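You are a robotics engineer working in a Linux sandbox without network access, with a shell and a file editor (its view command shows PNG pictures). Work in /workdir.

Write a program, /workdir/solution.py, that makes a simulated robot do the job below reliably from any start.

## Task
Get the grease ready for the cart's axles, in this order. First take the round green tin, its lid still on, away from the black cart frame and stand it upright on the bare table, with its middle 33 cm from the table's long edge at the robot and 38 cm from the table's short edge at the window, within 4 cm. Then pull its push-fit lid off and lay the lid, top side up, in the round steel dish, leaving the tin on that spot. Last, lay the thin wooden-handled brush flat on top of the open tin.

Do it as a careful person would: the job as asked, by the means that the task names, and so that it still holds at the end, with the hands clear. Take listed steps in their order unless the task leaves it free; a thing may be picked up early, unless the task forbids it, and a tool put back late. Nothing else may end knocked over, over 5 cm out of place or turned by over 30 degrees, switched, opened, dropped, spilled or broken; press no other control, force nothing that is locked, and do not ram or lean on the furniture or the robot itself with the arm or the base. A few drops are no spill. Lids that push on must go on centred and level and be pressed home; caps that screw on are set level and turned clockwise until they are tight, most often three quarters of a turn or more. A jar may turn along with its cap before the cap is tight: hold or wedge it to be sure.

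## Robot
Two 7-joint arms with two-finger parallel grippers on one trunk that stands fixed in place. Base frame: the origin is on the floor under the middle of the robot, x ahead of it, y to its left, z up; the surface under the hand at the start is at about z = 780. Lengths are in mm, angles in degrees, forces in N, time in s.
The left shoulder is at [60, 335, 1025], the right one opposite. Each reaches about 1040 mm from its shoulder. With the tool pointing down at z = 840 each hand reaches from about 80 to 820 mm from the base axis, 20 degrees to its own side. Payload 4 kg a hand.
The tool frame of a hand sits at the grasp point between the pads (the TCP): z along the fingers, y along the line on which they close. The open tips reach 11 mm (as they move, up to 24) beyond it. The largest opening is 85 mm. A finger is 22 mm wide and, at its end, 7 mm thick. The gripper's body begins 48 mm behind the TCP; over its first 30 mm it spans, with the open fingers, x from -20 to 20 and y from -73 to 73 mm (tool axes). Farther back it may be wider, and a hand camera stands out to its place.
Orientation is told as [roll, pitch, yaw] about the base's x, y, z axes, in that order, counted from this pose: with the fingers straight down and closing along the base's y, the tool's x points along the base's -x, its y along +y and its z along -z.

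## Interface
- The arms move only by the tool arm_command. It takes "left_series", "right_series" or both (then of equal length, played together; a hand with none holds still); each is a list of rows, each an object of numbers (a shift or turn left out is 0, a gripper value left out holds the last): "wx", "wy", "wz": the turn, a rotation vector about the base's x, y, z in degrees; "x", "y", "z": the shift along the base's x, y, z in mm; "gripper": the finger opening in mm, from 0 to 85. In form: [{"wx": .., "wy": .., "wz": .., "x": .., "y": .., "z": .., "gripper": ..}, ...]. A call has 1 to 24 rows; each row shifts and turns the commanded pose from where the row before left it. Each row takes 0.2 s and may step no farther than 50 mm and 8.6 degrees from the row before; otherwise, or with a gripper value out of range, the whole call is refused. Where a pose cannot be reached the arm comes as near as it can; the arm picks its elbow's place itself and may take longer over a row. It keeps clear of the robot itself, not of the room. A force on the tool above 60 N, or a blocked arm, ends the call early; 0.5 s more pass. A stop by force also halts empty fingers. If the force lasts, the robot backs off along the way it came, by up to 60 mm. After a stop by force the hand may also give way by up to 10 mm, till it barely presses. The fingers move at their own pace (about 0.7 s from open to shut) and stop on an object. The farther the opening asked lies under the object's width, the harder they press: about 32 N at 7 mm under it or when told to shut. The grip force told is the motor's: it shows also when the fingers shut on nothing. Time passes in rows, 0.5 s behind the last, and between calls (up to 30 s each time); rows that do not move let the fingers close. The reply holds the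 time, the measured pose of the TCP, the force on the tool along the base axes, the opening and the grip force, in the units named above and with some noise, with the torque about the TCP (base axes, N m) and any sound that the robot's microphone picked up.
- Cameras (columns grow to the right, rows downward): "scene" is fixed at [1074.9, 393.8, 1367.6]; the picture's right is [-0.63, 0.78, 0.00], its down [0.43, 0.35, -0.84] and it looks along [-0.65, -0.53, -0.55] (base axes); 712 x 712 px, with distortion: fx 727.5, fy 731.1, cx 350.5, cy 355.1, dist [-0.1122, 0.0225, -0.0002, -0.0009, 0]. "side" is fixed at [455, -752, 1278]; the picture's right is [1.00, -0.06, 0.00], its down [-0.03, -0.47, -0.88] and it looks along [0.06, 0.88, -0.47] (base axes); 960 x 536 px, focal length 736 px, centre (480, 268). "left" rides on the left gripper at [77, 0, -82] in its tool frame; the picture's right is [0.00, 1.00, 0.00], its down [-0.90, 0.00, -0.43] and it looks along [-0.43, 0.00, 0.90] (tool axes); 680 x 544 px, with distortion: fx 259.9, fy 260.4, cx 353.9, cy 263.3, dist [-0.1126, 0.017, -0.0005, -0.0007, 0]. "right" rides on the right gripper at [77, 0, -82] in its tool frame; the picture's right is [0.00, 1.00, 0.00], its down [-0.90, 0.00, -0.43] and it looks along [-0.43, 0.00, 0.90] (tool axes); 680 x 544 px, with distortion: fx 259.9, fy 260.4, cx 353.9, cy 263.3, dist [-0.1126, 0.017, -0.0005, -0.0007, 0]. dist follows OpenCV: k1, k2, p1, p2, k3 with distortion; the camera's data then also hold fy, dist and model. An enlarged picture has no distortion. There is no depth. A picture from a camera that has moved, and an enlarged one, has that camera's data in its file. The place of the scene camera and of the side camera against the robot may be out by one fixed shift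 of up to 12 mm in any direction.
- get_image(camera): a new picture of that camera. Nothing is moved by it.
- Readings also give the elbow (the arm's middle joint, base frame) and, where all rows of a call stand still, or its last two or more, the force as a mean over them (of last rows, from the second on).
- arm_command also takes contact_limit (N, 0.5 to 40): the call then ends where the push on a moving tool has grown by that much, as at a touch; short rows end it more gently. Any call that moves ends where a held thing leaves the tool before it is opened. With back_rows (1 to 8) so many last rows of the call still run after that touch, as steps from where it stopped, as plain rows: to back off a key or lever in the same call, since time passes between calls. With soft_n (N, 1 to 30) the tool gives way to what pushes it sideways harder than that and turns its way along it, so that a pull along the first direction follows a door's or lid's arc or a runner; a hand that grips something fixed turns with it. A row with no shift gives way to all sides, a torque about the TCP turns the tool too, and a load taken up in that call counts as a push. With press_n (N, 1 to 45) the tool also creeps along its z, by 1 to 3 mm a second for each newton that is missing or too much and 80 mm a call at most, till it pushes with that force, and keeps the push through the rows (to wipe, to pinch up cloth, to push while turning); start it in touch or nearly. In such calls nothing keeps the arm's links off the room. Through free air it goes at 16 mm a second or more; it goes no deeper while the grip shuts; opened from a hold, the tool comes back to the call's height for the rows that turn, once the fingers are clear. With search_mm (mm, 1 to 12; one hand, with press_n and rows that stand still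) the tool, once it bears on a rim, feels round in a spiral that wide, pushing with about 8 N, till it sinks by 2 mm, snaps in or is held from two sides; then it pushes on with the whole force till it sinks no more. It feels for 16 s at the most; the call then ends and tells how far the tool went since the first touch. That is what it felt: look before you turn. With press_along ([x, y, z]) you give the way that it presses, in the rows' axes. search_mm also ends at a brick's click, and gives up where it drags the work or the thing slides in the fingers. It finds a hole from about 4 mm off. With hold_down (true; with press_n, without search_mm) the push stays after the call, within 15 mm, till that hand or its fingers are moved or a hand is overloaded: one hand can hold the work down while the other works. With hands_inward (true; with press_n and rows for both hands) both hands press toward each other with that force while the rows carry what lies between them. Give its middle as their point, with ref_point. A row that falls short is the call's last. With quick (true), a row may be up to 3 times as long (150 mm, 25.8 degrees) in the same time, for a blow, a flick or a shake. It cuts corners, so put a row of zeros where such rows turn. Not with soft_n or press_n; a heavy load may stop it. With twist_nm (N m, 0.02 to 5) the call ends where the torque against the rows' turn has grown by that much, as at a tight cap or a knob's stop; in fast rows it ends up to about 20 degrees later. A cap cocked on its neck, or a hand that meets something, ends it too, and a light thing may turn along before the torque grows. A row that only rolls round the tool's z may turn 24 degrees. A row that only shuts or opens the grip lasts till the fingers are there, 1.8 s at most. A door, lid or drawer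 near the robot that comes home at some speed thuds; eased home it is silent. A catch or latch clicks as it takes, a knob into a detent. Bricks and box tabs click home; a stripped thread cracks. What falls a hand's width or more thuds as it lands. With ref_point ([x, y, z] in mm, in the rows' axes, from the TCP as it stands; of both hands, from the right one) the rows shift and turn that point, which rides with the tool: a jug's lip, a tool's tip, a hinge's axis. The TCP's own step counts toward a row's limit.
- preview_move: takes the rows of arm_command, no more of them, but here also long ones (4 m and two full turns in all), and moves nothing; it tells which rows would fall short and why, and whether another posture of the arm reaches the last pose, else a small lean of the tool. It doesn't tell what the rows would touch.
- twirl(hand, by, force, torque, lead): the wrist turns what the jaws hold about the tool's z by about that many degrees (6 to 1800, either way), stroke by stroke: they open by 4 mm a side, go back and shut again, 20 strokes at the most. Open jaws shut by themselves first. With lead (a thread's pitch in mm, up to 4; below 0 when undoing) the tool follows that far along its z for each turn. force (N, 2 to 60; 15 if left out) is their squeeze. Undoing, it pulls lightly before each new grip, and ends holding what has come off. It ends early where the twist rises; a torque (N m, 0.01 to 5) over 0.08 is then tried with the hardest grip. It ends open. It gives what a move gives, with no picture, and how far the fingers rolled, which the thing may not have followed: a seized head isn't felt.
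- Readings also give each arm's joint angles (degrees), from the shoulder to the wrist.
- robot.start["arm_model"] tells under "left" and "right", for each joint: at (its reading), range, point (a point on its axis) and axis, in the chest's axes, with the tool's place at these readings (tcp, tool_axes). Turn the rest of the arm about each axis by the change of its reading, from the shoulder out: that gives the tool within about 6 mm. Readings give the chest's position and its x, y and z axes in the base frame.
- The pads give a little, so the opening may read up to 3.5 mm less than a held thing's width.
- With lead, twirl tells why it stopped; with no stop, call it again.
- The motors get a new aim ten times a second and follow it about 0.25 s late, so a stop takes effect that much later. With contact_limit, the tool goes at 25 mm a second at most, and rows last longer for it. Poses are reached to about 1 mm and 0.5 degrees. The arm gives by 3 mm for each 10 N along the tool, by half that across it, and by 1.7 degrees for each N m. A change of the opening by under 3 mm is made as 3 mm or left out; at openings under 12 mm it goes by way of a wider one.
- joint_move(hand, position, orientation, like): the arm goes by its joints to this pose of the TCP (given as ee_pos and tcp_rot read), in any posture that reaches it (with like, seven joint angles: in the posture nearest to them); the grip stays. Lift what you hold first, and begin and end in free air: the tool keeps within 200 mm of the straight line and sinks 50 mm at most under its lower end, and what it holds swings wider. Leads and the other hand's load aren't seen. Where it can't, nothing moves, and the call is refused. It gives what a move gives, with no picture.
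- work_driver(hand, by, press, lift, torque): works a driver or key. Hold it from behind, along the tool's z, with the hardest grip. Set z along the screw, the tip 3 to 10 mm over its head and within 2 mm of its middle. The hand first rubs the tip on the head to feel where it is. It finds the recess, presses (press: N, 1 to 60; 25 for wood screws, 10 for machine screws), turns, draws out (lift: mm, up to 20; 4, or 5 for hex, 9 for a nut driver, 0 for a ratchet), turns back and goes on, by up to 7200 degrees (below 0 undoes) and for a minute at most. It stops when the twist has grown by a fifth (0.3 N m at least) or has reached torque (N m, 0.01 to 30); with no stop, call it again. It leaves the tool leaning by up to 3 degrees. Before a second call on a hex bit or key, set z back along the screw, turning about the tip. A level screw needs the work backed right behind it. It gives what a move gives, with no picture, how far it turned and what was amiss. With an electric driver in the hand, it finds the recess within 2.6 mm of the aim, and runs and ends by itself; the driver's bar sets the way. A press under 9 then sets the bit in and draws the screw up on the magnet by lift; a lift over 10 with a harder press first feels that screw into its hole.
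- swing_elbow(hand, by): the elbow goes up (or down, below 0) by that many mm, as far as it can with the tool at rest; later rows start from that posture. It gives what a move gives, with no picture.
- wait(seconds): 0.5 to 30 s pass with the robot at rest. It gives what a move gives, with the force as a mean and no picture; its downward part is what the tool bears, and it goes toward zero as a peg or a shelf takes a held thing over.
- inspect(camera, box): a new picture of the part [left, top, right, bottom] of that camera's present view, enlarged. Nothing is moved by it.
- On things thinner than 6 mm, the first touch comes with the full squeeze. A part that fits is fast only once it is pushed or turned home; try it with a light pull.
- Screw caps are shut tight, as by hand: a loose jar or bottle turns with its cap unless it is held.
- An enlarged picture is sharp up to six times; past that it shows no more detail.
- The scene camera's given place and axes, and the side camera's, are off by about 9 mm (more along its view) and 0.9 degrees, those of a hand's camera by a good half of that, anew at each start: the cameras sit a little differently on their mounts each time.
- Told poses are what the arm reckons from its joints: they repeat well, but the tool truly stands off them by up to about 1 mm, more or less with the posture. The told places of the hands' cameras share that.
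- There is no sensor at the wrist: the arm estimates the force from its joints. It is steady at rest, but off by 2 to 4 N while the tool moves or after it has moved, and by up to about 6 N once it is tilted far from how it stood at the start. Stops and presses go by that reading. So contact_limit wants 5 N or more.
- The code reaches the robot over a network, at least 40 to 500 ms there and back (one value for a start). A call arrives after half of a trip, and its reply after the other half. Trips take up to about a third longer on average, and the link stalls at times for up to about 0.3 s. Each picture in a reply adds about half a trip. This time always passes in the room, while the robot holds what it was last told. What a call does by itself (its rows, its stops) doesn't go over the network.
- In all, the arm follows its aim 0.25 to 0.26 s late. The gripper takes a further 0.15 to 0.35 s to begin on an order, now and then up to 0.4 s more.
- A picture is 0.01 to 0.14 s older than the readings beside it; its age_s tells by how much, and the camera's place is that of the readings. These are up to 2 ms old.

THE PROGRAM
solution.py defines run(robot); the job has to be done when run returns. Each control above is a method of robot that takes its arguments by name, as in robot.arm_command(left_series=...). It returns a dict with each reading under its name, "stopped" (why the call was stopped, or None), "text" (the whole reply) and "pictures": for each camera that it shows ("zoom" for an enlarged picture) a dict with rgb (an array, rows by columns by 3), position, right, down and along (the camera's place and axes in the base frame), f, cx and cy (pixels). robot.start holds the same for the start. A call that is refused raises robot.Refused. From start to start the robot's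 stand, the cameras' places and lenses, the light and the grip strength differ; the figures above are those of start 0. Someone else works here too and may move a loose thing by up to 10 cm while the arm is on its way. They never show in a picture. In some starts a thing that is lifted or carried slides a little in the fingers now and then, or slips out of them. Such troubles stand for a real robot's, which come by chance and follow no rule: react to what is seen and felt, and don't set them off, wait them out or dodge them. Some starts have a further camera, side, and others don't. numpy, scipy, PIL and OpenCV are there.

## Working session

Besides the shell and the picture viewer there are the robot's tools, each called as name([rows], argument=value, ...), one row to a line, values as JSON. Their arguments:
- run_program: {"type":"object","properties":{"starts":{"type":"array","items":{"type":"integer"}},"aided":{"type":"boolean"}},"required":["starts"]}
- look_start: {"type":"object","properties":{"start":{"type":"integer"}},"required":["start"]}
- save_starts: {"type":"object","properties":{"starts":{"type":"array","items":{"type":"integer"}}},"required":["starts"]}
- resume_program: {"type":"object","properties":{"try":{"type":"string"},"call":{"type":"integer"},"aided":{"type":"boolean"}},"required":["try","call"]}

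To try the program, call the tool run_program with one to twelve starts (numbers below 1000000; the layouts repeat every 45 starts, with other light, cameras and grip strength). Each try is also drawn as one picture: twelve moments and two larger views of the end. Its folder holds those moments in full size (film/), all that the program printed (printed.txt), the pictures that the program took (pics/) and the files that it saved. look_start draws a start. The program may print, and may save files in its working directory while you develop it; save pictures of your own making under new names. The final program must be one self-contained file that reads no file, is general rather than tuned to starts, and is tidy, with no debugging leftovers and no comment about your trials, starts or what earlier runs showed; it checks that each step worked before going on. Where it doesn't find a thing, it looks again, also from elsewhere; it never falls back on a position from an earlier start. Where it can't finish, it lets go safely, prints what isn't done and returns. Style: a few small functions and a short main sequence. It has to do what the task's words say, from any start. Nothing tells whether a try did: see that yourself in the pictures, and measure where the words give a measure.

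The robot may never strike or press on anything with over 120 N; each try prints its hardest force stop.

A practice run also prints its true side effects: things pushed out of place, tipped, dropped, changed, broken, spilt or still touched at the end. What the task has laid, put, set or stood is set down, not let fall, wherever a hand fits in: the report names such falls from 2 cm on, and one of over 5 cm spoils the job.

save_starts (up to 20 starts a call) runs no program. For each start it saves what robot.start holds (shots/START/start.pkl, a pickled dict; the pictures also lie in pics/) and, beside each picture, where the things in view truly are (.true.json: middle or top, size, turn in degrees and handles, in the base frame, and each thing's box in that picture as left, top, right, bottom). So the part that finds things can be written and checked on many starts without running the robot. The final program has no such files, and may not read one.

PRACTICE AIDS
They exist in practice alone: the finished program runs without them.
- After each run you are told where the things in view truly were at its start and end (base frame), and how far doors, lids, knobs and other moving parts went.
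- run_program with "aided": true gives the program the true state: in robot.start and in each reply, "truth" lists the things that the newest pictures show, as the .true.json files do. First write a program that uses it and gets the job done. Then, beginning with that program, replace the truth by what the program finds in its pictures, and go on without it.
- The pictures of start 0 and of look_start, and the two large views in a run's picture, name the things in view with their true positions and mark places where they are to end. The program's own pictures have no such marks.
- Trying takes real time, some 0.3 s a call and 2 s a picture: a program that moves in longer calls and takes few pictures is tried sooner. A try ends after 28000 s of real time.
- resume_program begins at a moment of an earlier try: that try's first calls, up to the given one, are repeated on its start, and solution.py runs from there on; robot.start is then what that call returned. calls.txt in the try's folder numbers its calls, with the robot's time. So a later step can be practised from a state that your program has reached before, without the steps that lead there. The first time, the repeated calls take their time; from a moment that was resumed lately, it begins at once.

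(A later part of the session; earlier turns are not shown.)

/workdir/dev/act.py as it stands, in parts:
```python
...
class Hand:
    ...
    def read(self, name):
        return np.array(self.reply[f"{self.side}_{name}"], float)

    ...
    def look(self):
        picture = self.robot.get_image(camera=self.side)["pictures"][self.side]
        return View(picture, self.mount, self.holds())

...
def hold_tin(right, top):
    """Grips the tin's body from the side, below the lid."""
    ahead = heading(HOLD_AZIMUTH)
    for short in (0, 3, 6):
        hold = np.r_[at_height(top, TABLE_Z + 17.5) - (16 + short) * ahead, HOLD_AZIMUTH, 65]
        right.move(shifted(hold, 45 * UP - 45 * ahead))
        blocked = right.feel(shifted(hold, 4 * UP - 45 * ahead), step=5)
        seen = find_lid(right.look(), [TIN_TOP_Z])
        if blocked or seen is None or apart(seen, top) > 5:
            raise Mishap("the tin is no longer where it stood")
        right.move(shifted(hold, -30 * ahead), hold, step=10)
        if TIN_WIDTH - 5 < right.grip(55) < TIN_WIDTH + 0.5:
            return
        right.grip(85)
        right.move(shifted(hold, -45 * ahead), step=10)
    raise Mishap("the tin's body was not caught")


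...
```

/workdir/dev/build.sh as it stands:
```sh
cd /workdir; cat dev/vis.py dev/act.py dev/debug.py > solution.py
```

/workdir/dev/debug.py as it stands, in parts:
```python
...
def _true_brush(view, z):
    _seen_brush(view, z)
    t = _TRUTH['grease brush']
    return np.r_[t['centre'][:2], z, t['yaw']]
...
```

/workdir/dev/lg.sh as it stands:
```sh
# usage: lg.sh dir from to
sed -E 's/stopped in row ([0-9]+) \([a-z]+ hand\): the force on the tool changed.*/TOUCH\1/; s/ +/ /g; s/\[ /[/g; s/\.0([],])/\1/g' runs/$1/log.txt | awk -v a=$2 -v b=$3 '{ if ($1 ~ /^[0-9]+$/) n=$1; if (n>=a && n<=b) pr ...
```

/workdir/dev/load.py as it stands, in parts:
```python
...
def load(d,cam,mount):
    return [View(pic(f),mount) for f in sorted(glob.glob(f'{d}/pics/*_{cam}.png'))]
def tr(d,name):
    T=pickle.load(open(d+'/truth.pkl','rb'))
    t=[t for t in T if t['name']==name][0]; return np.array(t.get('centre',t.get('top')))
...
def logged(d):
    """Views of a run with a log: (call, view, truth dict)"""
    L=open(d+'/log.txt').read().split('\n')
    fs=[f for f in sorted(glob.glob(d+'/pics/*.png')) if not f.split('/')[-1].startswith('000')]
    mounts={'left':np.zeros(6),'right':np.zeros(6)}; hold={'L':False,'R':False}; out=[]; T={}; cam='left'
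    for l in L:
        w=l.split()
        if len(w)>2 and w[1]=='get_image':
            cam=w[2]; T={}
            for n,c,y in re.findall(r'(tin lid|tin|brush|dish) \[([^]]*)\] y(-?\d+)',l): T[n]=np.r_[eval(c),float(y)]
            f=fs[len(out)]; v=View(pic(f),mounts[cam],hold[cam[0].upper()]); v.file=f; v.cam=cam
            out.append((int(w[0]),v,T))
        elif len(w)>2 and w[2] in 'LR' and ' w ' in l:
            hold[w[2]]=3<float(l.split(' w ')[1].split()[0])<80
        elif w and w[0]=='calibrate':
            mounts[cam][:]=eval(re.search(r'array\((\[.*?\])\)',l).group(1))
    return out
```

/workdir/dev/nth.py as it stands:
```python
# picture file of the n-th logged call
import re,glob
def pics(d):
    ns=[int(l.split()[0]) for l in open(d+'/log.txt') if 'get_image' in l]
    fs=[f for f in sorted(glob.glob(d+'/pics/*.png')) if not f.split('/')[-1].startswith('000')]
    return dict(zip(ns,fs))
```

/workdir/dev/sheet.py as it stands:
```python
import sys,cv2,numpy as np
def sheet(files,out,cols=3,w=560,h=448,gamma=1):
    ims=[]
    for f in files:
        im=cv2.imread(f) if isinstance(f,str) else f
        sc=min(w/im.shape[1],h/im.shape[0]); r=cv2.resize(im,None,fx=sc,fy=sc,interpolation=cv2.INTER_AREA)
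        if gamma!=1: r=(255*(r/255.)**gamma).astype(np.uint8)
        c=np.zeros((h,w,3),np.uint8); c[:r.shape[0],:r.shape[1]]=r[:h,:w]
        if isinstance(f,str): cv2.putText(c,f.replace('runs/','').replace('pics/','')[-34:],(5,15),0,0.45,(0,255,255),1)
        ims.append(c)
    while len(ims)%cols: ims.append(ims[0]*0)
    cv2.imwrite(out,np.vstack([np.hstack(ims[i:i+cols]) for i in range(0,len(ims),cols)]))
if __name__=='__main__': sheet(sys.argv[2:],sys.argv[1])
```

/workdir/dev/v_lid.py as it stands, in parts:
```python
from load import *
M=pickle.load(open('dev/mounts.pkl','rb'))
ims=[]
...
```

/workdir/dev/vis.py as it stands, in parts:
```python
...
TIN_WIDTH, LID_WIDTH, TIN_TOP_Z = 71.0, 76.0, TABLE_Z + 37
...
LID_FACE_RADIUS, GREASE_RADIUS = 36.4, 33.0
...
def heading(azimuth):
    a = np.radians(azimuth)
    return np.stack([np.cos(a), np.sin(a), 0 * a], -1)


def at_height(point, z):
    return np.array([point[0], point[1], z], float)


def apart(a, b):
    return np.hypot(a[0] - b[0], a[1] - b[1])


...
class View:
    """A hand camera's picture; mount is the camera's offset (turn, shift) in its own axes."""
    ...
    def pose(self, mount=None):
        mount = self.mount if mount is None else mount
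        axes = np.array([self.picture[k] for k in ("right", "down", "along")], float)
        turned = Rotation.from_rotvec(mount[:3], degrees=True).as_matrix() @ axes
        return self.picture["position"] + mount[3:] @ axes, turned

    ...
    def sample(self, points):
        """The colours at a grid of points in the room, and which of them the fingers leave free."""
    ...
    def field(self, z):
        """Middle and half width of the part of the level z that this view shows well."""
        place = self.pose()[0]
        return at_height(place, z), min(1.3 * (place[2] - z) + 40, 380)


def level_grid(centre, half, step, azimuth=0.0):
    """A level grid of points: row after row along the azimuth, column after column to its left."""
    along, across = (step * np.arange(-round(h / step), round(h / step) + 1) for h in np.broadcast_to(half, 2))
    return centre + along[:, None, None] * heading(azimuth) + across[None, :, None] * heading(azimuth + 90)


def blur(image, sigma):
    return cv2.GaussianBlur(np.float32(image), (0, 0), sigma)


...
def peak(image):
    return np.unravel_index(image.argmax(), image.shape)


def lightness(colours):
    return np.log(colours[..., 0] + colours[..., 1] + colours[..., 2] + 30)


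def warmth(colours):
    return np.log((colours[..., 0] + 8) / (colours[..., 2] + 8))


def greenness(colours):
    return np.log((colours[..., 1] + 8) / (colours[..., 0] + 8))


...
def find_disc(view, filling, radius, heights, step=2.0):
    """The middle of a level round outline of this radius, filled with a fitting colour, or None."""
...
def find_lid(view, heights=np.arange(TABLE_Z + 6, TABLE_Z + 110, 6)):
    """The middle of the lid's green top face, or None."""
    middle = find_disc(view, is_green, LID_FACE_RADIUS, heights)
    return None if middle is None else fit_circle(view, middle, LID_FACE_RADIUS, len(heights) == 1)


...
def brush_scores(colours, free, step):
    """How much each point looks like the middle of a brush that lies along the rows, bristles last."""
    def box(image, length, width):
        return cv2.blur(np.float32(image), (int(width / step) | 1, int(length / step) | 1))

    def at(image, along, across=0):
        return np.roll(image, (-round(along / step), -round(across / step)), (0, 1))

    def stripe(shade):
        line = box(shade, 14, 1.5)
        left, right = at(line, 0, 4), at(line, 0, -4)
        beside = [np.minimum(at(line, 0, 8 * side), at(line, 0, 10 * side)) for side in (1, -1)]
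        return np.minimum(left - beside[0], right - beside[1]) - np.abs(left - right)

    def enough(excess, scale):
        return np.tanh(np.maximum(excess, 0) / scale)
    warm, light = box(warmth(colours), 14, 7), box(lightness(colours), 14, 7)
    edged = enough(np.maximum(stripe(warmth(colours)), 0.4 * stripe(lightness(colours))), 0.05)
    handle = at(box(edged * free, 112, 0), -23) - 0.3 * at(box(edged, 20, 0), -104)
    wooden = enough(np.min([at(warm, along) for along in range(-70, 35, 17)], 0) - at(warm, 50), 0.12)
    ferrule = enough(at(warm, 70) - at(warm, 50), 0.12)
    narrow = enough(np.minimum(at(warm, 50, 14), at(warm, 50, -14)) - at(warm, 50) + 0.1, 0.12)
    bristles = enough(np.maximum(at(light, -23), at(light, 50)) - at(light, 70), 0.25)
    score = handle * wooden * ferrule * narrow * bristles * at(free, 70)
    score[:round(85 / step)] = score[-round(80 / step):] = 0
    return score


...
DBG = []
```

```bash
cd /workdir && sh dev/lg.sh 011_start5 28 44 200; python3 - <<'E'
import sys; sys.path.insert(0,'dev')
from nth import pics
from sheet import sheet
fs=[]
for s in (5,6,11):
    p=pics(f'runs/011_start{s}'); print(s,list(p))
    ks=[k for k in p if 30<k<42]
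    fs+= [p[k] for k in ks[-2:]]
sheet(fs,'t1.png',cols=3,w=480,h=384)
E
```

```text
28 t54 R 2 [659.4 141.7 866.5] [-0.1 34.7 -110. ] F [0.6 0.4 0. ] w 85.2 0.0
29 get_image right tin [662, 143, 798] y90 t0 brush [770, -119, 792] y90 t0 tin lid [662, 143, 813] y90 t0 dish [440, -130, 809] y90 t0
 find_open_tin None ['0.45'] 0.1s
 find_lid [661.3 143.5 817. ] ['0.99'] 0.0s
30 t56 R 6 [640.8 86.1 843.7] [0.4 64.7 -109.5] F [0.7 0.3 -0.8] w 85.2 0.0
31 t59 R 9 feel [641.2 86.4 801.9] [0.1 64.7 -109.6] F [2.2 0.2 1.2] w 85.2 0.0
32 get_image right tin [662, 143, 798] y90 t0 brush [770, -119, 792] y90 t0 tin lid [662, 143, 813] y90 t0 dish [440, -130, 809] y90 t0
 find_lid None ['0.05'] 0.0s
33 t60 L 2 [600.1 359.5 1019.5] [-0.2 -14.9 -109.9] F [-2.1 0.6 1.2] w 85.2 0.0
34 t61 L 3 [600.1 359.5 1019.5] [-0.2 -14.9 -109.9] F [-2. 0.7 1.2] w 85.2 0.0
35 t62 L 1 [600.1 359.5 1019.5] [-0.2 -14.9 -109.9] F [-2. 0.6 1.2] w 85.2 0.0
36 t63 L 3 [600.1 359.5 1019.5] [-0.2 -14.9 -109.9] F [-2.1 0.5 1.1] w 85.2 0.0
37 t64 R 2 [641.1 86.4 801.6] [0.2 64.7 -109.6] F [2.2 0.1 0.9] w 85.2 0.1
38 t66 R 3 [641.1 86.4 801.6] [0.2 64.7 -109.6] F [2.3 0.1 1.1] w 85.2 0.1
39 t68 R 8 [641.1 86.5 909.7] [0.1 64.6 -109.6] F [-0.4 1.1 -2.2] w 85.2 0.0
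40 t69 R 3 [641.2 86.6 909.9] [0.2 64.7 -109.6] F [-0.4 0.6 -2.2] w 85.2 0.1
41 t72 R 9 [659.8 141.7 867.2] [-0.1 34.9 -109.9] F [1.9 1.2 -1.5] w 85.2 0.1
42 get_image right tin [662, 143, 798] y90 t0 brush [770, -119, 792] y90 t0 tin lid [662, 143, 813] y90 t0 dish [440, -130, 809] y90 t0
 find_open_tin None ['0.45'] 0.1s
 find_lid [661.5 143.7 816.9] ['0.99'] 0.0s
43 t74 R 6 [640.4 85.6 842.4] [0.5 64.9 -109.5] F [0.3 0.7 -1.1] w 85.2 0.0
44 t76 R 9 feel [640.6 85.9 801. ] [0.3 64.9 -109.7] F [1. 0.1 0.2] w 85.2 0.0
5 [2, 4, 6, 8, 11, 13, 15, 17, 19, 27, 29, 32, 42, 45, 55, 58, 68, 71, 81, 84]
6 [2, 4, 6, 8, 11, 13, 15, 17, 19, 27, 29, 32, 50, 55, 58, 60, 69, 76]
11 [2, 4, 6, 8, 11, 13, 15, 17, 19, 27, 29, 32, 42, 45, 55, 58, 68, 71, 81, 84]
```

View /workdir/t1.png

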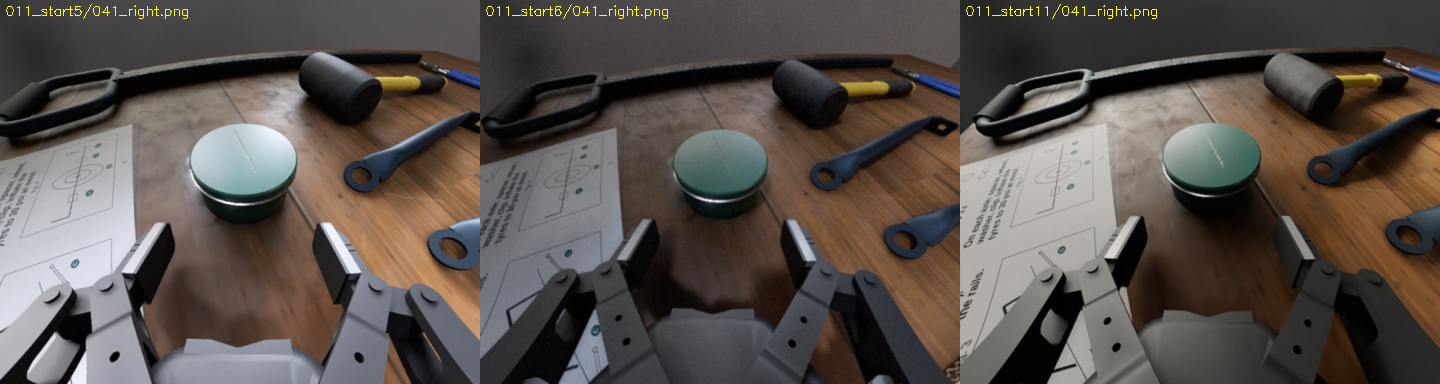

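```bash
cd /workdir && export OMP_NUM_THREADS=1 OPENBLAS_NUM_THREADS=1 && cat > dev/t_low.py <<'E'
from load import *
np.set_printoptions(precision=1,suppress=True,linewidth=220,floatmode='fixed')
for d in sorted(glob.glob('runs/011*')):
    for n,v,T in logged(d):
        if v.cam=='right' and v.pose()[0][2]<920 and 'tin' in T:
            DBG.clear(); p=find_disc(v,is_grey,LID_FACE_RADIUS,[TIN_TOP_Z]); print(d,n,v.pose()[0],None if p is None else p-T['tin'][:3],DBG)
E
python3 dev/t_low.py
```

```text
runs/011_start11 32 [573.0  91.3 905.0] [-1.0 -2.7 19.0] [np.float64(0.9016112089157104)]
runs/011_start11 45 [574.4  91.9 906.2] [-1.6 -4.1 19.0] [np.float64(0.8850862979888916)]
runs/011_start11 58 [573.4  92.0 905.1] [-0.6 -4.0 19.0] [np.float64(0.8858945369720459)]
runs/011_start11 71 [573.6  92.2 905.8] [-0.4 -3.8 19.0] [np.float64(0.8876824378967285)]
runs/011_start11 84 [573.0  92.5 905.4] [-1.0 -3.5 19.0] [np.float64(0.8997902274131775)]
runs/011_start13 32 [675.1  96.4 903.4] [ 0.1 -1.6 19.0] [np.float64(0.8712641596794128)]
runs/011_start13 45 [674.8  96.1 903.3] [-0.2 -1.9 19.0] [np.float64(0.8657054901123047)]
runs/011_start13 58 [675.2  96.0 904.4] [ 0.2 -2.0 19.0] [np.float64(0.8660793304443359)]
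runs/011_start13 71 [674.0  96.2 902.9] [ 1.0 -1.8 19.0] [np.float64(0.8662609457969666)]
runs/011_start13 84 [673.8  96.6 903.5] [ 0.8 -1.4 19.0] [np.float64(0.8715043663978577)]
runs/011_start5 32 [632.1  51.0 899.2] [-1.9  0.0 19.0] [np.float64(0.8853903412818909)]
runs/011_start5 45 [631.2  50.6 899.2] [-0.8  1.6 19.0] [np.float64(0.8710567355155945)]
runs/011_start5 58 [630.9  51.5 898.7] [-1.1  0.5 19.0] [np.float64(0.8665207028388977)]
runs/011_start5 71 [632.1  50.8 898.6] [-1.9 -0.2 19.0] [np.float64(0.8812323212623596)]
runs/011_start5 84 [632.2  51.1 899.0] [ 0.2  0.1 19.0] [np.float64(0.881403923034668)]
runs/011_start6 32 [581.6  87.9 911.0] [-1.4 -3.1 19.0] [np.float64(0.9021208882331848)]
```

```bash
cd /workdir && export OMP_NUM_THREADS=1 OPENBLAS_NUM_THREADS=1 && python3 - <<'E'
s=open('dev/act.py').read()
s=s.replace("""        seen = find_lid(right.look(), [TIN_TOP_Z])
        if blocked or seen is None or apart(seen, top) > 5:""","""        seen = find_disc(right.look(), is_grey, LID_FACE_RADIUS, [TIN_TOP_Z])
        if blocked or seen is None or apart(seen, top) > 8:""")
open('dev/act.py','w').write(s)
E
sh dev/build.sh
cat > dev/bdata.py <<'E'
from load import *
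M=pickle.load(open('dev/mounts.pkl','rb'))
def brush_views(globs):
    """(name, view, true x,y,z,az) for every view of the runs in which the brush's place is known"""
    for g in globs:
        for d in sorted(glob.glob('runs/'+g)):
            if os.path.exists(d+'/log.txt'):
                last=None
                for n,v,T in logged(d):
                    last=T.get('brush',last)
                    if last is not None and not v.holding and v.mount.any(): yield v.file,v,last
            else:
                for cam in ('left','right'):
                    for f,v in zip(sorted(glob.glob(f'{d}/pics/*_{cam}.png')),load(d,cam,M[d,cam])):
                        yield f,v,np.r_[tr(d,'grease brush'),90]
def seen(v,t):
    pts=(at_height(t,t[2]+3)+np.arange(-85,86,5)[:,None]*heading(t[3]))[None]
    c=v.pose()[0]
    return v.sample(pts)[1].mean(),apart(c,t)/(c[2]-t[2]),np.linalg.norm(c-t[:3])
if __name__=='__main__':
    ims=[]
    for f,v,t in brush_views(['008*','010*','011*']):
        s,sl,dist=seen(v,t)
        if s>0.95 and sl<0.6:
            c,_=v.sample(level_grid(at_height(t,t[2]+3),(105,28),1.0,t[3])); im=np.ascontiguousarray(c.transpose(1,0,2)[...,::-1].astype(np.uint8))
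            cv2.putText(im,'%s %d'%(f[9:].replace('start','').replace('pics/','')[:-4],dist),(2,9),0,0.3,(0,255,255),1); ims.append(im)
    print(len(ims))
    while len(ims)%6: ims.append(ims[0]*0)
    cv2.imwrite('t1.png',np.vstack([np.hstack(ims[i:i+6]) for i in range(0,len(ims),6)]))
E
python3 dev/bdata.py
```

```text
36
```

View /workdir/t1.png

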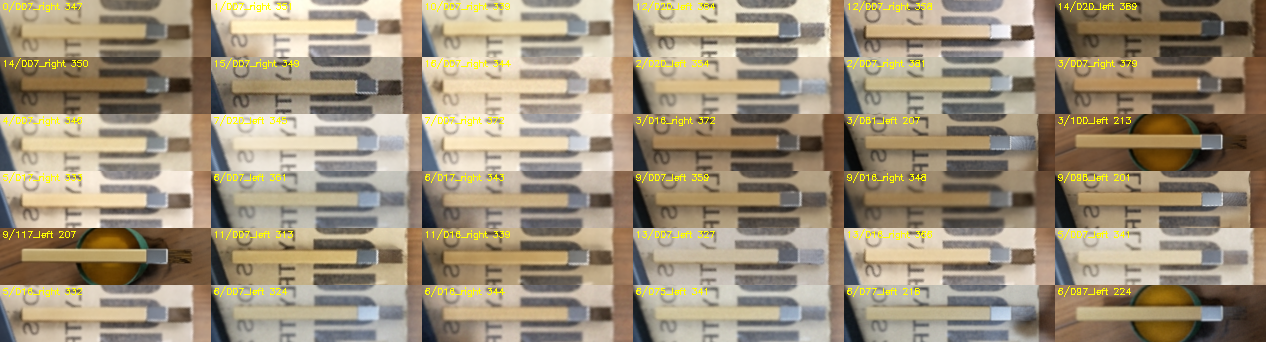

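```bash
cd /workdir && export OMP_NUM_THREADS=1 OPENBLAS_NUM_THREADS=1 && cat > dev/v_hue.py <<'E'
from bdata import *
ims=[]
want=('008_start1/pics/007_right','008_start14/pics/020_left','008_start3/pics/020_left','008_start4/pics/007_right','008_start2/pics/020_left','010_start3/pics/100_left','011_start13/pics/007_left','011_start6/pics/077_left')
for f,v,t in brush_views(['008*','010*','011*']):
    if any(w in f for w in want):
        c,fr=v.sample(level_grid(at_height(t,t[2]+3)+(-60,0,0),(200,230),1.5,180))
        c=blur(c,1.0)
        Y=np.log((c[...,1]+8)**2/((c[...,0]+8)*(c[...,2]+8)))
        Y=np.clip((Y-np.median(Y))*600+100,0,255).astype(np.uint8)
        ims.append(np.vstack([c[...,::-1].astype(np.uint8),np.dstack([Y]*3)]))
print(len(ims))
while len(ims)%4: ims.append(ims[0]*0)
cv2.imwrite('t1.png',np.vstack([np.hstack(ims[i:i+4]) for i in range(0,len(ims),4)]))
E
python3 dev/v_hue.py
```

```text
8
```

View /workdir/t1.png

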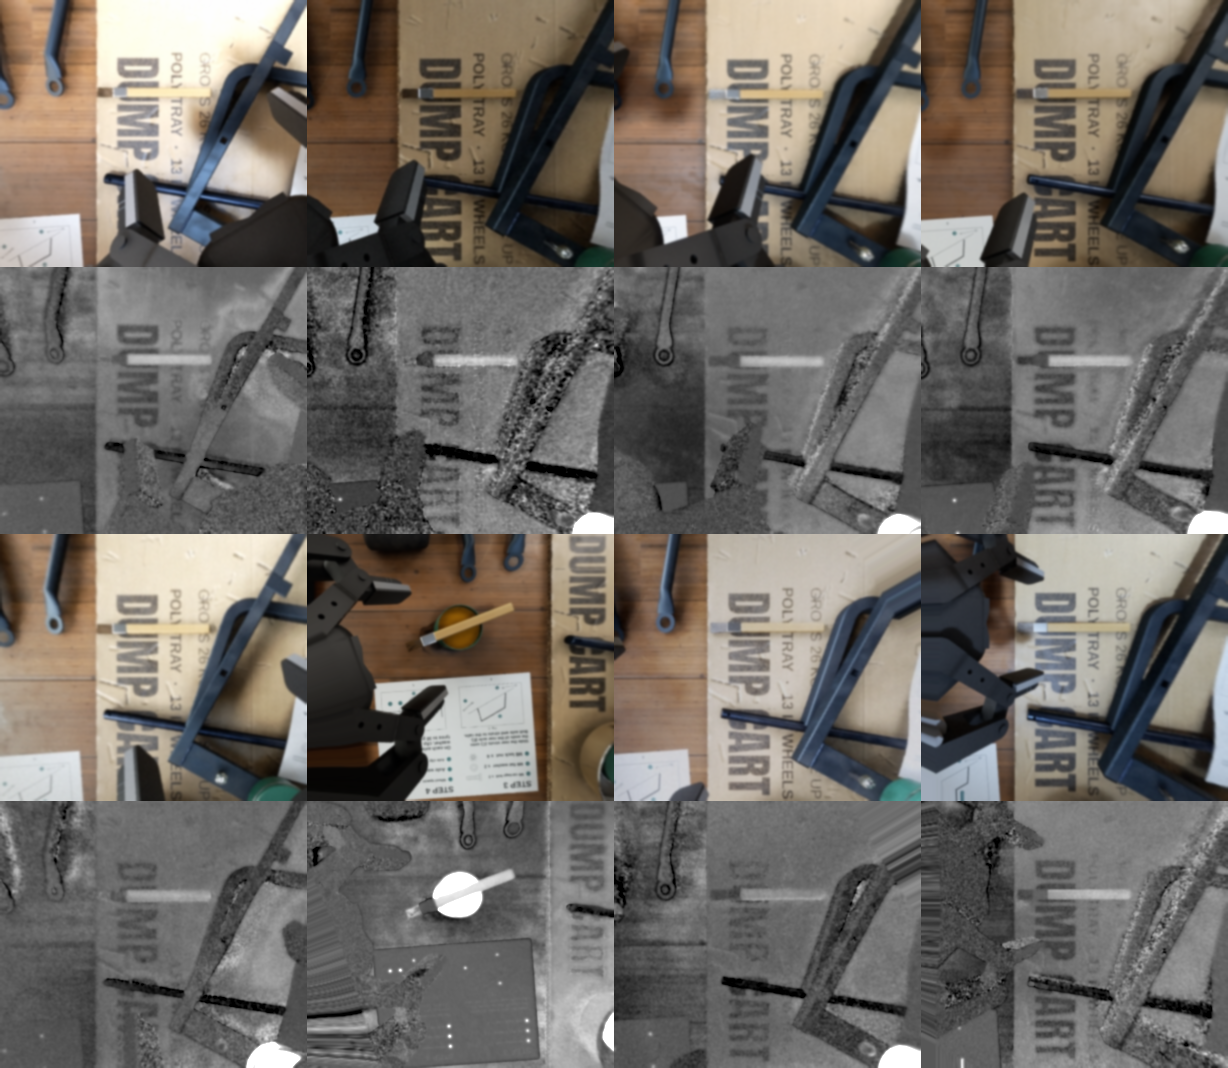

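```bash
cd /workdir && export OMP_NUM_THREADS=1 OPENBLAS_NUM_THREADS=1 && python3 - <<'E'
s=open('dev/vis.py').read()
a=s.index("    def stripe(shade):"); b=s.index("    score[:round(85 / step)]")
s=s[:a]+'''    def enough(excess, scale):
        return np.tanh(np.maximum(excess, 0) / scale)
    warm, light = box(warmth(colours), 14, 11), box(lightness(colours), 14, 11)
    sallow = warm + 2 * box(greenness(colours), 14, 11)
    flanks = at(sallow, 0, 12), at(sallow, 0, -12)
    bar = enough(np.maximum(sallow - np.maximum(*flanks), np.minimum(*flanks) - sallow - 0.15), 0.04) * free
    handle = at(box(bar, 112, 0), -23) - 0.3 * at(bar, -100)
    wooden = enough(np.min([at(warm, along) for along in range(-70, 35, 17)], 0) - at(warm, 50), 0.1)
    shiny = enough(at(light, 50) - at(light, 25) + 1.0, 0.25)
    narrow = enough(np.minimum(at(warm, 50, 14), at(warm, 50, -14)) - at(warm, 50) + 0.15, 0.15)
    score = handle * wooden * shiny * narrow * at(free, 50)
'''+s[b:]
open('dev/vis.py','w').write(s)
E
cat > dev/t_b4.py <<'E'
from bdata import *
import sys
from multiprocessing import Pool
cv2.setNumThreads(1)
def job(g):
    out=[]
    for f,v,t in brush_views([g]):
        s,sl,dist=seen(v,t); z=t[2]+3
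        if v.pose()[0][2]<930: continue
        m,h=v.field(z); true=rev=0; false=(0,0,m); T=at_height(t,z)
        for az in range(0,360,5):
            g=level_grid(m,h,2.0,az); sc=brush_scores(*v.sample(g),2.0)
            d=(az-t[3]+180)%360-180
            if abs(d)<=15:
                near=np.linalg.norm(g-T,axis=2)<30; true=max(true,(sc*near).max()); sc=sc*~near
            if abs(d)>=165:
                near=np.linalg.norm(g-T+46*heading(t[3]),axis=2)<30; rev=max(rev,(sc*near).max()); sc=sc*~near
            if sc.max()>false[0]: false=(sc.max(),az,g[peak(sc)].copy())
        def crop(p,az,txt):
            c,_=v.sample(level_grid(p,(105,30),1.0,az)); im=np.ascontiguousarray(c.transpose(1,0,2)[...,::-1].astype(np.uint8))
            cv2.putText(im,txt,(2,9),0,0.3,(0,255,255),1); return im
        name=f[6:].replace('start','').replace('pics/','')[:-4]
        out.append((name,s,sl,dist,true,rev,false[0],crop(T,t[3],'%s %.2f/%.2f'%(name,true,rev)),crop(false[2],false[1],'%s %.2f'%(name,false[0]))))
    return out
dirs=[d[5:] for g in sys.argv[1:] for d in sorted(glob.glob('runs/'+g))]
R=sum(Pool(2).map(job,dirs),[])
G=[r for r in R if r[1]>0.95 and r[2]<0.9]
print(len(R),'views; well seen',len(G),'true',np.round(np.percentile([r[4] for r in G],[0,5,10,25,50]),2),'margin over reversed',np.round(np.sort([r[4]-r[5] for r in G])[:8],2))
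print('false',np.round(np.sort([r[6] for r in R])[-10:],2))
ims=[r[7] for r in sorted(G,key=lambda r:r[4])[:12]]+[r[7] for r in sorted(G,key=lambda r:r[4]-r[5])[:6]]+[r[8] for r in sorted(R,key=lambda r:-r[6])[:12]]
cv2.imwrite('t1.png',np.vstack([np.hstack(ims[i:i+6]) for i in range(0,len(ims),6)]))
E
time timeout 570 python3 dev/t_b4.py '008_start1*' '008_start[234]' '010_start[39]' '011_start6'
```

```text
162 views; well seen 41 true [0.17 0.64 0.74 0.91 0.95] margin over reversed [-0.14 -0.11  0.07  0.16  0.18  0.18  0.19  0.2 ]
false [0.81 0.81 0.82 0.82 0.83 0.89 0.9  0.91 0.92 0.98]
real	1m9.337s
user	2m10.231s
sys	0m4.789s
```

View /workdir/t1.png

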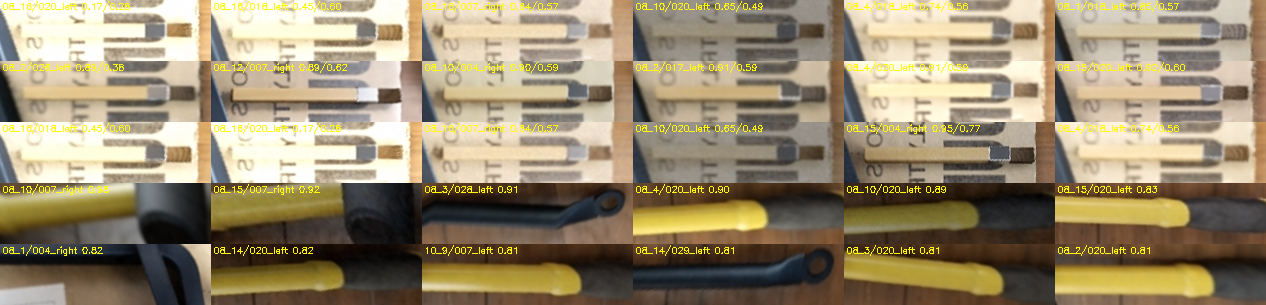

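```bash
cd /workdir && export OMP_NUM_THREADS=1 OPENBLAS_NUM_THREADS=1 && cat > dev/t_b5.py <<'E'
from bdata import *
import sys
np.set_printoptions(precision=2,suppress=True,linewidth=220,floatmode='fixed')
rows=[];names=[]
for f,v,t in brush_views(sys.argv[1:]):
    s,sl,dist=seen(v,t)
    if s<0.95 or sl>0.9 or t[2]>810: continue
    best=None
    for az in t[3]+np.arange(-2,2.1,1):
        g=level_grid(at_height(t,t[2]+3),(130,40),1.0,az); c,fr=v.sample(g)
        S=cv2.blur(warmth(c)+2*greenness(c),(11,125)); S=S-0.5*(np.roll(S,12,1)+np.roll(S,-12,1))
        w=S[130-23-8:130-23+9,32:49]; i,j=peak(w)
        if best is None or w[i,j]>best[0]: best=(w[i,j],c,130-8+i,32+j)
    con,c,i,j=best
    def m(F,a,b,x=0,h=5): return F[i+a:i+b+1,j+x-h:j+x+h+1].mean()
    W,L=warmth(c),lightness(c); Y=W+2*greenness(c)
    rows.append([con,m(W,-80,35),m(Y,-80,35),m(L,-80,35), m(W,18,32)-m(W,43,57),m(L,43,57)-m(L,18,32),min(m(W,43,57,14),m(W,43,57,-14))-m(W,43,57), m(W,65,80)-m(W,43,57),
       m(W,-78,-64)-m(W,-103,-89),m(L,-103,-89)-m(L,-78,-64),min(m(W,-103,-89,14),m(W,-103,-89,-14))-m(W,-103,-89),m(W,-126,-111)-m(W,-103,-89),
       m(W,18,32)-m(W,42,48),m(W,-78,-64)-m(W,-94,-88)]); names.append(f)
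R=np.array(rows); print(len(R))
for k,n in enumerate('con W Y L dWf dLf narrow brist | r_dWf r_dLf r_narrow r_brist nearW r_nearW'.replace('| ','').split()): print('%9s'%n,np.percentile(R[:,k],[0,5,25,50,75,95,100]))
E
python3 dev/t_b5.py '008*' '010*' '011*'
```

```text
60
      con [0.03 0.04 0.08 0.09 0.11 0.13 0.15]
        W [0.14 0.21 0.25 0.35 0.47 0.61 0.71]
        Y [0.07 0.08 0.12 0.14 0.18 0.23 0.27]
        L [5.59 5.95 6.15 6.33 6.42 6.55 6.59]
      dWf [0.08 0.23 0.32 0.39 0.49 0.64 0.71]
      dLf [-0.58 -0.53 -0.39 -0.27 -0.10  0.06  0.23]
   narrow [0.02 0.06 0.10 0.16 0.20 0.26 0.33]
    brist [0.02 0.06 0.22 0.40 0.48 0.62 0.65]
    r_dWf [0.08 0.16 0.27 0.34 0.40 0.54 0.56]
    r_dLf [-1.19 -1.12 -0.80 -0.57 -0.43 -0.35 -0.11]
 r_narrow [-0.28 -0.24 -0.21 -0.19 -0.17 -0.12 -0.06]
  r_brist [-0.56 -0.53 -0.42 -0.29 -0.13 -0.05 -0.01]
    nearW [0.07 0.18 0.31 0.38 0.48 0.62 0.69]
  r_nearW [-0.09  0.04  0.10  0.13  0.19  0.24  0.30]
```

```bash
cd /workdir && export OMP_NUM_THREADS=1 OPENBLAS_NUM_THREADS=1 && python3 - <<'E'
s=open('dev/vis.py').read()
a=s.index("    warm, light = box(warmth"); b=s.index("    score[:round(85 / step)]")
s=s[:a]+'''    warm = box(warmth(colours), 14, 11)
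    sallow = warm + 2 * box(greenness(colours), 14, 11)
    flanks = at(sallow, 0, 12), at(sallow, 0, -12)
    bar = enough(np.maximum(sallow - np.maximum(*flanks), np.minimum(*flanks) - sallow - 0.15), 0.03)
    bar *= free & (warm > 0.03) & (sallow < 0.5)
    handle = at(box(bar, 112, 0), -23) - 0.3 * at(bar, -100)
    round_ferrule = at(warm, 28) + at(warm, 72) + np.minimum(at(warm, 50, 14), at(warm, 50, -14))
    score = handle * enough(round_ferrule - 3 * at(warm, 50), 0.3) * at(free, 50)
'''+s[b:]
open('dev/vis.py','w').write(s)
E
time timeout 570 python3 dev/t_b4.py '008_*' '010_start[39]' '011_start6'
```

```text
201 views; well seen 50 true [0.46 0.81 0.88 0.96 0.98] margin over reversed [-0.03 -0.02 -0.02 -0.02 -0.01 -0.01 -0.   -0.  ]
false [0.89 0.89 0.89 0.9  0.9  0.9  0.97 0.97 0.98 0.99]
real	1m16.190s
user	2m17.803s
sys	0m3.666s
```

View /workdir/t1.png

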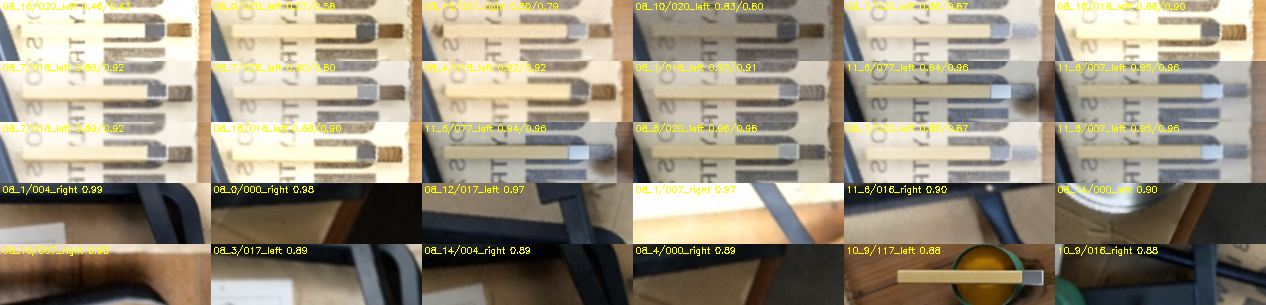

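```bash
cd /workdir && export OMP_NUM_THREADS=1 OPENBLAS_NUM_THREADS=1 && cat > dev/cache_b.py <<'E'
from bdata import *
import sys
out=[]
for f,v,t in brush_views(sys.argv[1:]):
    if v.pose()[0][2]<930: continue
    out.append((f[6:].replace('start','').replace('pics/','')[:-4],v.picture,v.mount.copy(),t))
pickle.dump(out,open('/tmp/bviews.pkl','wb')); print(len(out))
E
python3 dev/cache_b.py '008_*' '010_start[39]' '011_start6' '011_start1*'
cat > dev/bscore.py <<'E'
from vis import *
def handle_scores(colours, free, step):
    def box(image, length, width):
        return cv2.blur(np.float32(image), (int(width / step) | 1, int(length / step) | 1))

    def at(image, along, across=0):
        return np.roll(image, (-round(along / step), -round(across / step)), (0, 1))
    warm, light = box(warmth(colours), 24, 3), box(lightness(colours), 24, 3)
    sallow = warm + 2 * box(greenness(colours), 24, 3)
    edges=[]
    for side in (1,-1):
        inner,outer,far=(at(sallow,0,side*a) for a in (4,10,16))
        edges.append(np.maximum(inner-outer-np.maximum(outer-far,0), outer-inner-0.15))
    bar = np.tanh(np.maximum(np.minimum(*edges)-0.15*np.abs(at(light,0,4)-at(light,0,-4)),0)/0.02)
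    bar *= free & (warm > 0.03) & (sallow < 0.5)
    score = box(bar, 102, 0) - 0.3 * (at(bar, -77) + at(bar, 77))
    score[:round(60 / step)] = score[-round(60 / step):] = 0
    return score
E
cat > dev/t_b6.py <<'E'
from bdata import *
from bscore import handle_scores
import sys
from multiprocessing import Pool
cv2.setNumThreads(1)
D=pickle.load(open('/tmp/bviews.pkl','rb'))
def job(k):
    name,p,mount,t=D[k]; v=View(p,mount)
    s,sl,dist=seen(v,t); z=t[2]+3
    m,h=v.field(z); true=0; false=(0,0,m); T=at_height(t,z)-23*heading(t[3])
    for az in range(0,180,5):
        g=level_grid(m,h,2.0,az); sc=handle_scores(*v.sample(g),2.0)
        d=(az-t[3]+90)%180-90
        if abs(d)<=15:
            near=np.linalg.norm(g-T,axis=2)<90; true=max(true,(sc*near).max()); sc=sc*~near
        if sc.max()>false[0]: false=(sc.max(),az,g[peak(sc)].copy())
    def crop(p,az,txt):
        c,_=v.sample(level_grid(p,(105,30),1.0,az)); im=np.ascontiguousarray(c.transpose(1,0,2)[...,::-1].astype(np.uint8))
        cv2.putText(im,txt,(2,9),0,0.3,(0,255,255),1); return im
    return (name,s,sl,dist,true,0,false[0],crop(T,t[3],'%s %.2f'%(name,true)),crop(false[2],false[1],'%s %.2f'%(name,false[0])))
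R=Pool(2).map(job,range(len(D)))
G=[r for r in R if r[1]>0.95 and r[2]<0.9]
print(len(R),'views; well seen',len(G),'true',np.round(np.percentile([r[4] for r in G],[0,5,10,25,50]),2),'near',np.round(sorted(r[4] for r in G if r[3]<260),2))
print('false',np.round(np.sort([r[6] for r in R])[-10:],2))
ims=[r[7] for r in sorted(G,key=lambda r:r[4])[:12]]+[r[8] for r in sorted(R,key=lambda r:-r[6])[:12]]
cv2.imwrite('t1.png',np.vstack([np.hstack(ims[i:i+6]) for i in range(0,len(ims),6)]))
E
time timeout 570 python3 dev/t_b6.py
```

```text
231
231 views; well seen 54 true [0.15 0.28 0.47 0.9  0.98] near [0.93 0.94 0.94 1.   1.   1.  ]
false [0.91 0.92 0.94 0.95 0.95 0.95 0.96 0.98 0.98 0.99]
real	0m45.757s
user	1m24.449s
sys	0m4.851s
```

View /workdir/t1.png

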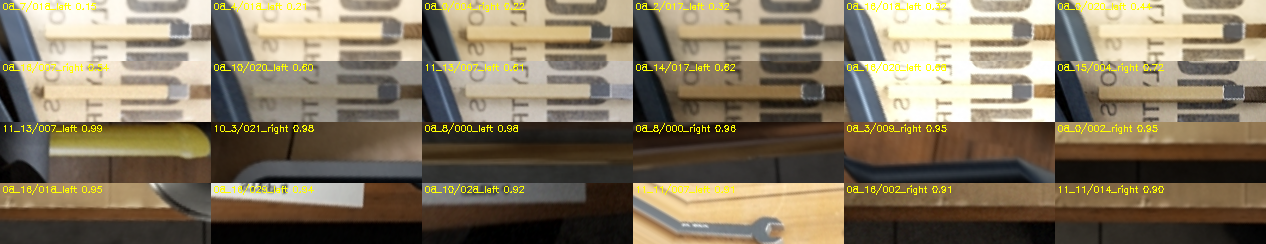

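```bash
cd /workdir && export OMP_NUM_THREADS=1 OPENBLAS_NUM_THREADS=1 && cat > dev/bscore.py <<'E'
from vis import *
def handle_scores(colours, free, step):
    def box(image, length, width):
        return cv2.blur(np.float32(image), (int(width / step) | 1, int(length / step) | 1))

    def at(image, along, across=0):
        return np.roll(image, (-round(along / step), -round(across / step)), (0, 1))
    warm, light = box(warmth(colours), 24, 5), box(lightness(colours), 24, 3)
    sallow = warm + 2 * box(greenness(colours), 24, 5)
    edges=[]
    for side in (1,-1):
        inner,outer,far=(at(sallow,0,side*a) for a in (2,10,18))
        edges.append(np.maximum(inner-outer-0.5*np.maximum(outer-far,0), outer-0.5))
    bar = np.tanh(np.maximum(np.minimum(*edges)-0.1*np.abs(at(light,0,2)-at(light,0,-2)),0)/0.03)
    bar *= free & (warm > 0.03) & (sallow < 0.5)
    score = box(bar, 102, 0) - 0.4 * (at(bar, -77) + at(bar, 77))
    score[:round(60 / step)] = score[-round(60 / step):] = 0
    return score
E
time timeout 570 python3 dev/t_b6.py
```

```text
231 views; well seen 54 true [0.31 0.44 0.6  0.85 0.97] near [0.87 0.9  0.92 1.   1.   1.  ]
false [1. 1. 1. 1. 1. 1. 1. 1. 1. 1.]
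real	0m45.403s
user	1m22.173s
sys	0m5.822s
```

View /workdir/t1.png

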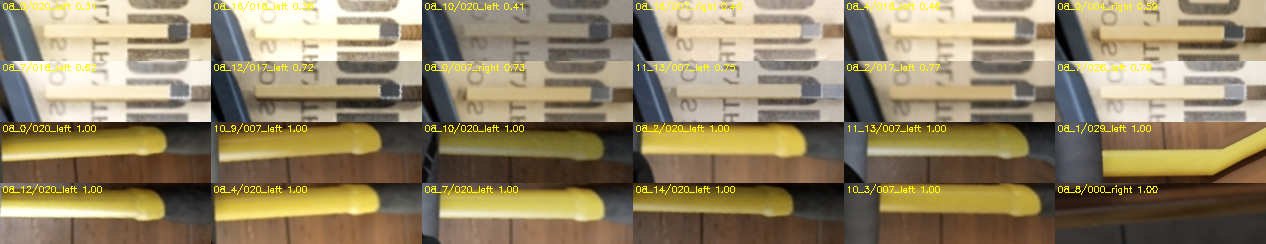

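```bash
cd /workdir && export OMP_NUM_THREADS=1 OPENBLAS_NUM_THREADS=1 && cat > dev/bscore.py <<'E'
from vis import *
def handle_scores(colours, free, step):
    def box(image, length, width):
        return cv2.blur(np.float32(image), (int(width / step) | 1, int(length / step) | 1))

    def at(image, along, across=0):
        return np.roll(image, (-round(along / step), -round(across / step)), (0, 1))
    warm = box(warmth(colours), 24, 7)
    sallow = warm + 2 * box(greenness(colours), 24, 7)
    left,right=at(sallow,0,10),at(sallow,0,-10)
    ridge=np.minimum(sallow-left-0.3*np.maximum(left-at(sallow,0,18),0),sallow-right-0.3*np.maximum(right-at(sallow,0,-18),0))
    bar = np.tanh(np.maximum(np.maximum(ridge,np.minimum(left,right)-0.5),0)/0.03)
    bar *= free & (warm > 0.03) & (sallow < 0.5) & (np.abs(at(warm,0,14)-at(warm,0,-14))<0.3)
    score = box(bar, 102, 0) - 0.4 * (at(bar, -77) + at(bar, 77))
    score[:round(60 / step)] = score[-round(60 / step):] = 0
    return score
E
time timeout 570 python3 dev/t_b6.py
```

```text
231 views; well seen 54 true [0.5  0.58 0.69 0.89 0.99] near [0.88 0.9  0.92 1.   1.   1.  ]
false [0.97 0.97 0.97 0.97 0.97 0.98 0.99 0.99 0.99 1.  ]
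real	0m43.099s
user	1m19.196s
sys	0m4.819s
```

View /workdir/t1.png

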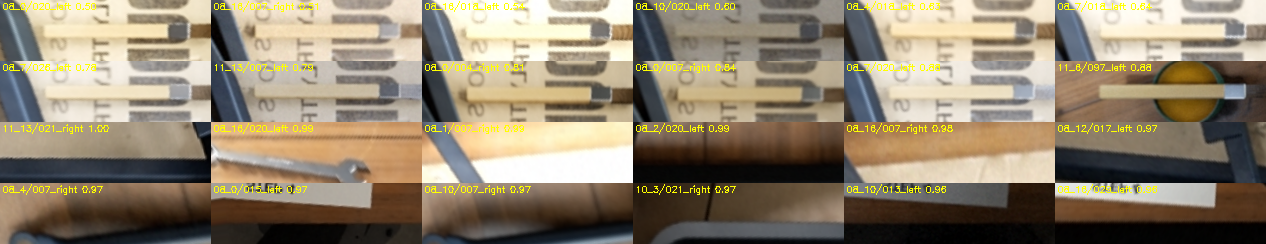

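```bash
cd /workdir && export OMP_NUM_THREADS=1 OPENBLAS_NUM_THREADS=1 && cat > dev/t_b7.py <<'E'
from bdata import *
from bscore import handle_scores
import sys
from multiprocessing import Pool
cv2.setNumThreads(1)
D=pickle.load(open('/tmp/bviews.pkl','rb'))
def job(k):
    name,p,mount,t=D[k]; v=View(p,mount)
    s,sl,dist=seen(v,t); z=t[2]+3
    m,h=v.field(z); T=at_height(t,z)-23*heading(t[3]); C=[]
    for az in range(0,180,5):
        g=level_grid(m,h,2.0,az); sc=np.float32(handle_scores(*v.sample(g),2.0))
        mx=(sc==cv2.dilate(sc,np.ones((41,15),np.uint8)))&(sc>0.4)
        C+=[(sc[i,j],az,g[i,j].copy()) for i,j in zip(*np.nonzero(mx))]
    C.sort(key=lambda c:-c[0]); K=[]
    for c in C:
        if all(apart(c[2],o[2])>40 for o in K): K.append(c)
    out=[]
    for sc,az,p in K[:8]:
        best=None
        for a in az+np.arange(-4,4.1,1):
            g=level_grid(p,(130,25),1.0,a); S=handle_scores(*v.sample(g),1.0)[110:151,19:32]
            if best is None or S.max()>best[0]: i,j=peak(S); best=(S.max(),a,g[110+i,19+j])
        c,f=v.sample(level_grid(best[2],(115,25),1.0,best[1]))
        true=apart(best[2],T)<25 and abs((best[1]-t[3]+90)%180-90)<10
        if not true and apart(best[2],T)<70: continue
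        out.append((name,true,best[0],c,f,np.linalg.norm(v.pose()[0]-best[2]),t[2]>810))
    return out
R=sum(Pool(2).map(job,range(len(D))),[])
pickle.dump(R,open('/tmp/bcand.pkl','wb')); print(len(R),sum(r[1] for r in R))
E
time timeout 570 python3 dev/t_b7.py
cat > dev/t_b8.py <<'E'
from load import *
np.set_printoptions(precision=2,suppress=True,linewidth=220,floatmode='fixed')
R=pickle.load(open('/tmp/bcand.pkl','rb'))
def feats(c):
    W,L=warmth(c),lightness(c); Y=W+2*greenness(c)
    def m(F,a,b,x=0,h=4): return F[115+a:116+b,25+x-h:26+x+h].mean()
    def head(s):
        def mm(F,a,b,x=0): return m(F,*sorted((s*a,s*b)),x)
        f=mm(W,66,80)
        return mm(W,42,56)-f,min(mm(W,66,80,14),mm(W,66,80,-14))-f,mm(W,88,102)-f,mm(L,66,80)-mm(L,42,56)
    H=max((head(1),head(-1)),key=lambda h:sum(h[:3]))
    return dict(con=m(Y,-55,55)-max(m(Y,-55,55,11,3),m(Y,-55,55,-11,3)),inL=abs(m(L,-55,55,3,1)-m(L,-55,55,-3,1)),flL=abs(m(L,-55,55,11,3)-m(L,-55,55,-11,3)),
      flW=abs(m(W,-55,55,11,3)-m(W,-55,55,-11,3)),flY=abs(m(Y,-55,55,11,3)-m(Y,-55,55,-11,3)),relL=m(L,-55,55)-max(m(L,-55,55,11,3),m(L,-55,55,-11,3)),Y=m(Y,-55,55),W=m(W,-55,55),L=m(L,-55,55),
      end=min(m(Y,46,58)-m(Y,67,79),m(Y,-58,-46)-m(Y,-79,-67)),h0=H[0],h1=H[1],h2=H[2],h3=H[3],hs=sum(H[:3]))
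F=[feats(r[3]) for r in R]; T=np.array([r[1] for r in R]); S=np.array([r[2] for r in R]); tin=np.array([r[6] for r in R]); D=np.array([r[5] for r in R])
X={k:np.array([f[k] for f in F]) for k in F[0]}; X['S']=S
if __name__=='__main__':
  tm=T&~tin&(D<480); fm=~T&(S>0.6); print(tm.sum(),fm.sum())
  for k in X: print('%5s'%k,np.percentile(X[k][tm],[0,3,10,50,90,97,100]),np.percentile(X[k][fm],[0,3,10,50,90,97,100]))
E
python3 dev/t_b8.py
```

```text
1629 122
108 601
  con [0.02 0.04 0.05 0.09 0.14 0.15 0.17] [0.00 0.02 0.02 0.04 0.07 0.09 0.16]
  inL [0.00 0.00 0.00 0.03 0.17 0.23 0.34] [0.00 0.00 0.01 0.04 0.25 0.43 1.09]
  flL [0.00 0.01 0.05 0.18 0.43 0.59 0.64] [0.00 0.01 0.02 0.19 1.29 1.53 2.00]
  flW [0.00 0.00 0.01 0.03 0.07 0.10 0.21] [0.00 0.00 0.01 0.05 0.24 0.30 0.45]
  flY [0.00 0.00 0.00 0.01 0.02 0.03 0.05] [0.00 0.00 0.00 0.01 0.06 0.11 0.21]
 relL [-0.25 -0.12  0.02  0.16  0.24  0.31  0.42] [-1.77 -0.80 -0.67 -0.14  0.21  0.27  0.39]
    Y [0.07 0.08 0.10 0.15 0.22 0.24 0.28] [-0.06 -0.03 -0.00  0.05  0.12  0.15  0.25]
    W [0.15 0.20 0.25 0.38 0.62 0.69 0.75] [0.04 0.05 0.08 0.31 0.88 1.00 1.12]
    L [5.73 5.82 5.97 6.28 6.52 6.58 6.59] [3.58 3.66 3.82 5.12 6.12 6.35 6.64]
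  end [-0.09 -0.05  0.01  0.08  0.14  0.15  0.23] [-0.77 -0.10 -0.05 -0.00  0.03  0.05  0.15]
   h0 [-0.30 -0.17  0.08  0.41  0.70  0.88  0.91] [-0.85 -0.11 -0.05  0.03  0.31  0.59  0.98]
   h1 [-0.20 -0.13 -0.07  0.15  0.30  0.36  0.42] [-0.82 -0.63 -0.50 -0.03  0.01  0.05  0.29]
   h2 [-0.31 -0.13 -0.02  0.36  0.57  0.65  0.73] [-0.50 -0.20 -0.10  0.00  0.12  0.42  1.02]
   h3 [-1.07 -0.98 -0.64 -0.28  0.08  0.31  0.63] [-1.57 -0.47 -0.22  0.02  0.41  0.83  1.44]
   hs [-0.44 -0.28  0.19  0.89  1.38  1.68  1.78] [-0.91 -0.65 -0.50 -0.02  0.29  0.67  1.74]
    S [0.45 0.64 0.74 0.96 1.00 1.00 1.00] [0.60 0.60 0.62 0.71 0.91 0.96 1.00]
real	0m46.045s
user	1m27.505s
sys	0m2.400s
```

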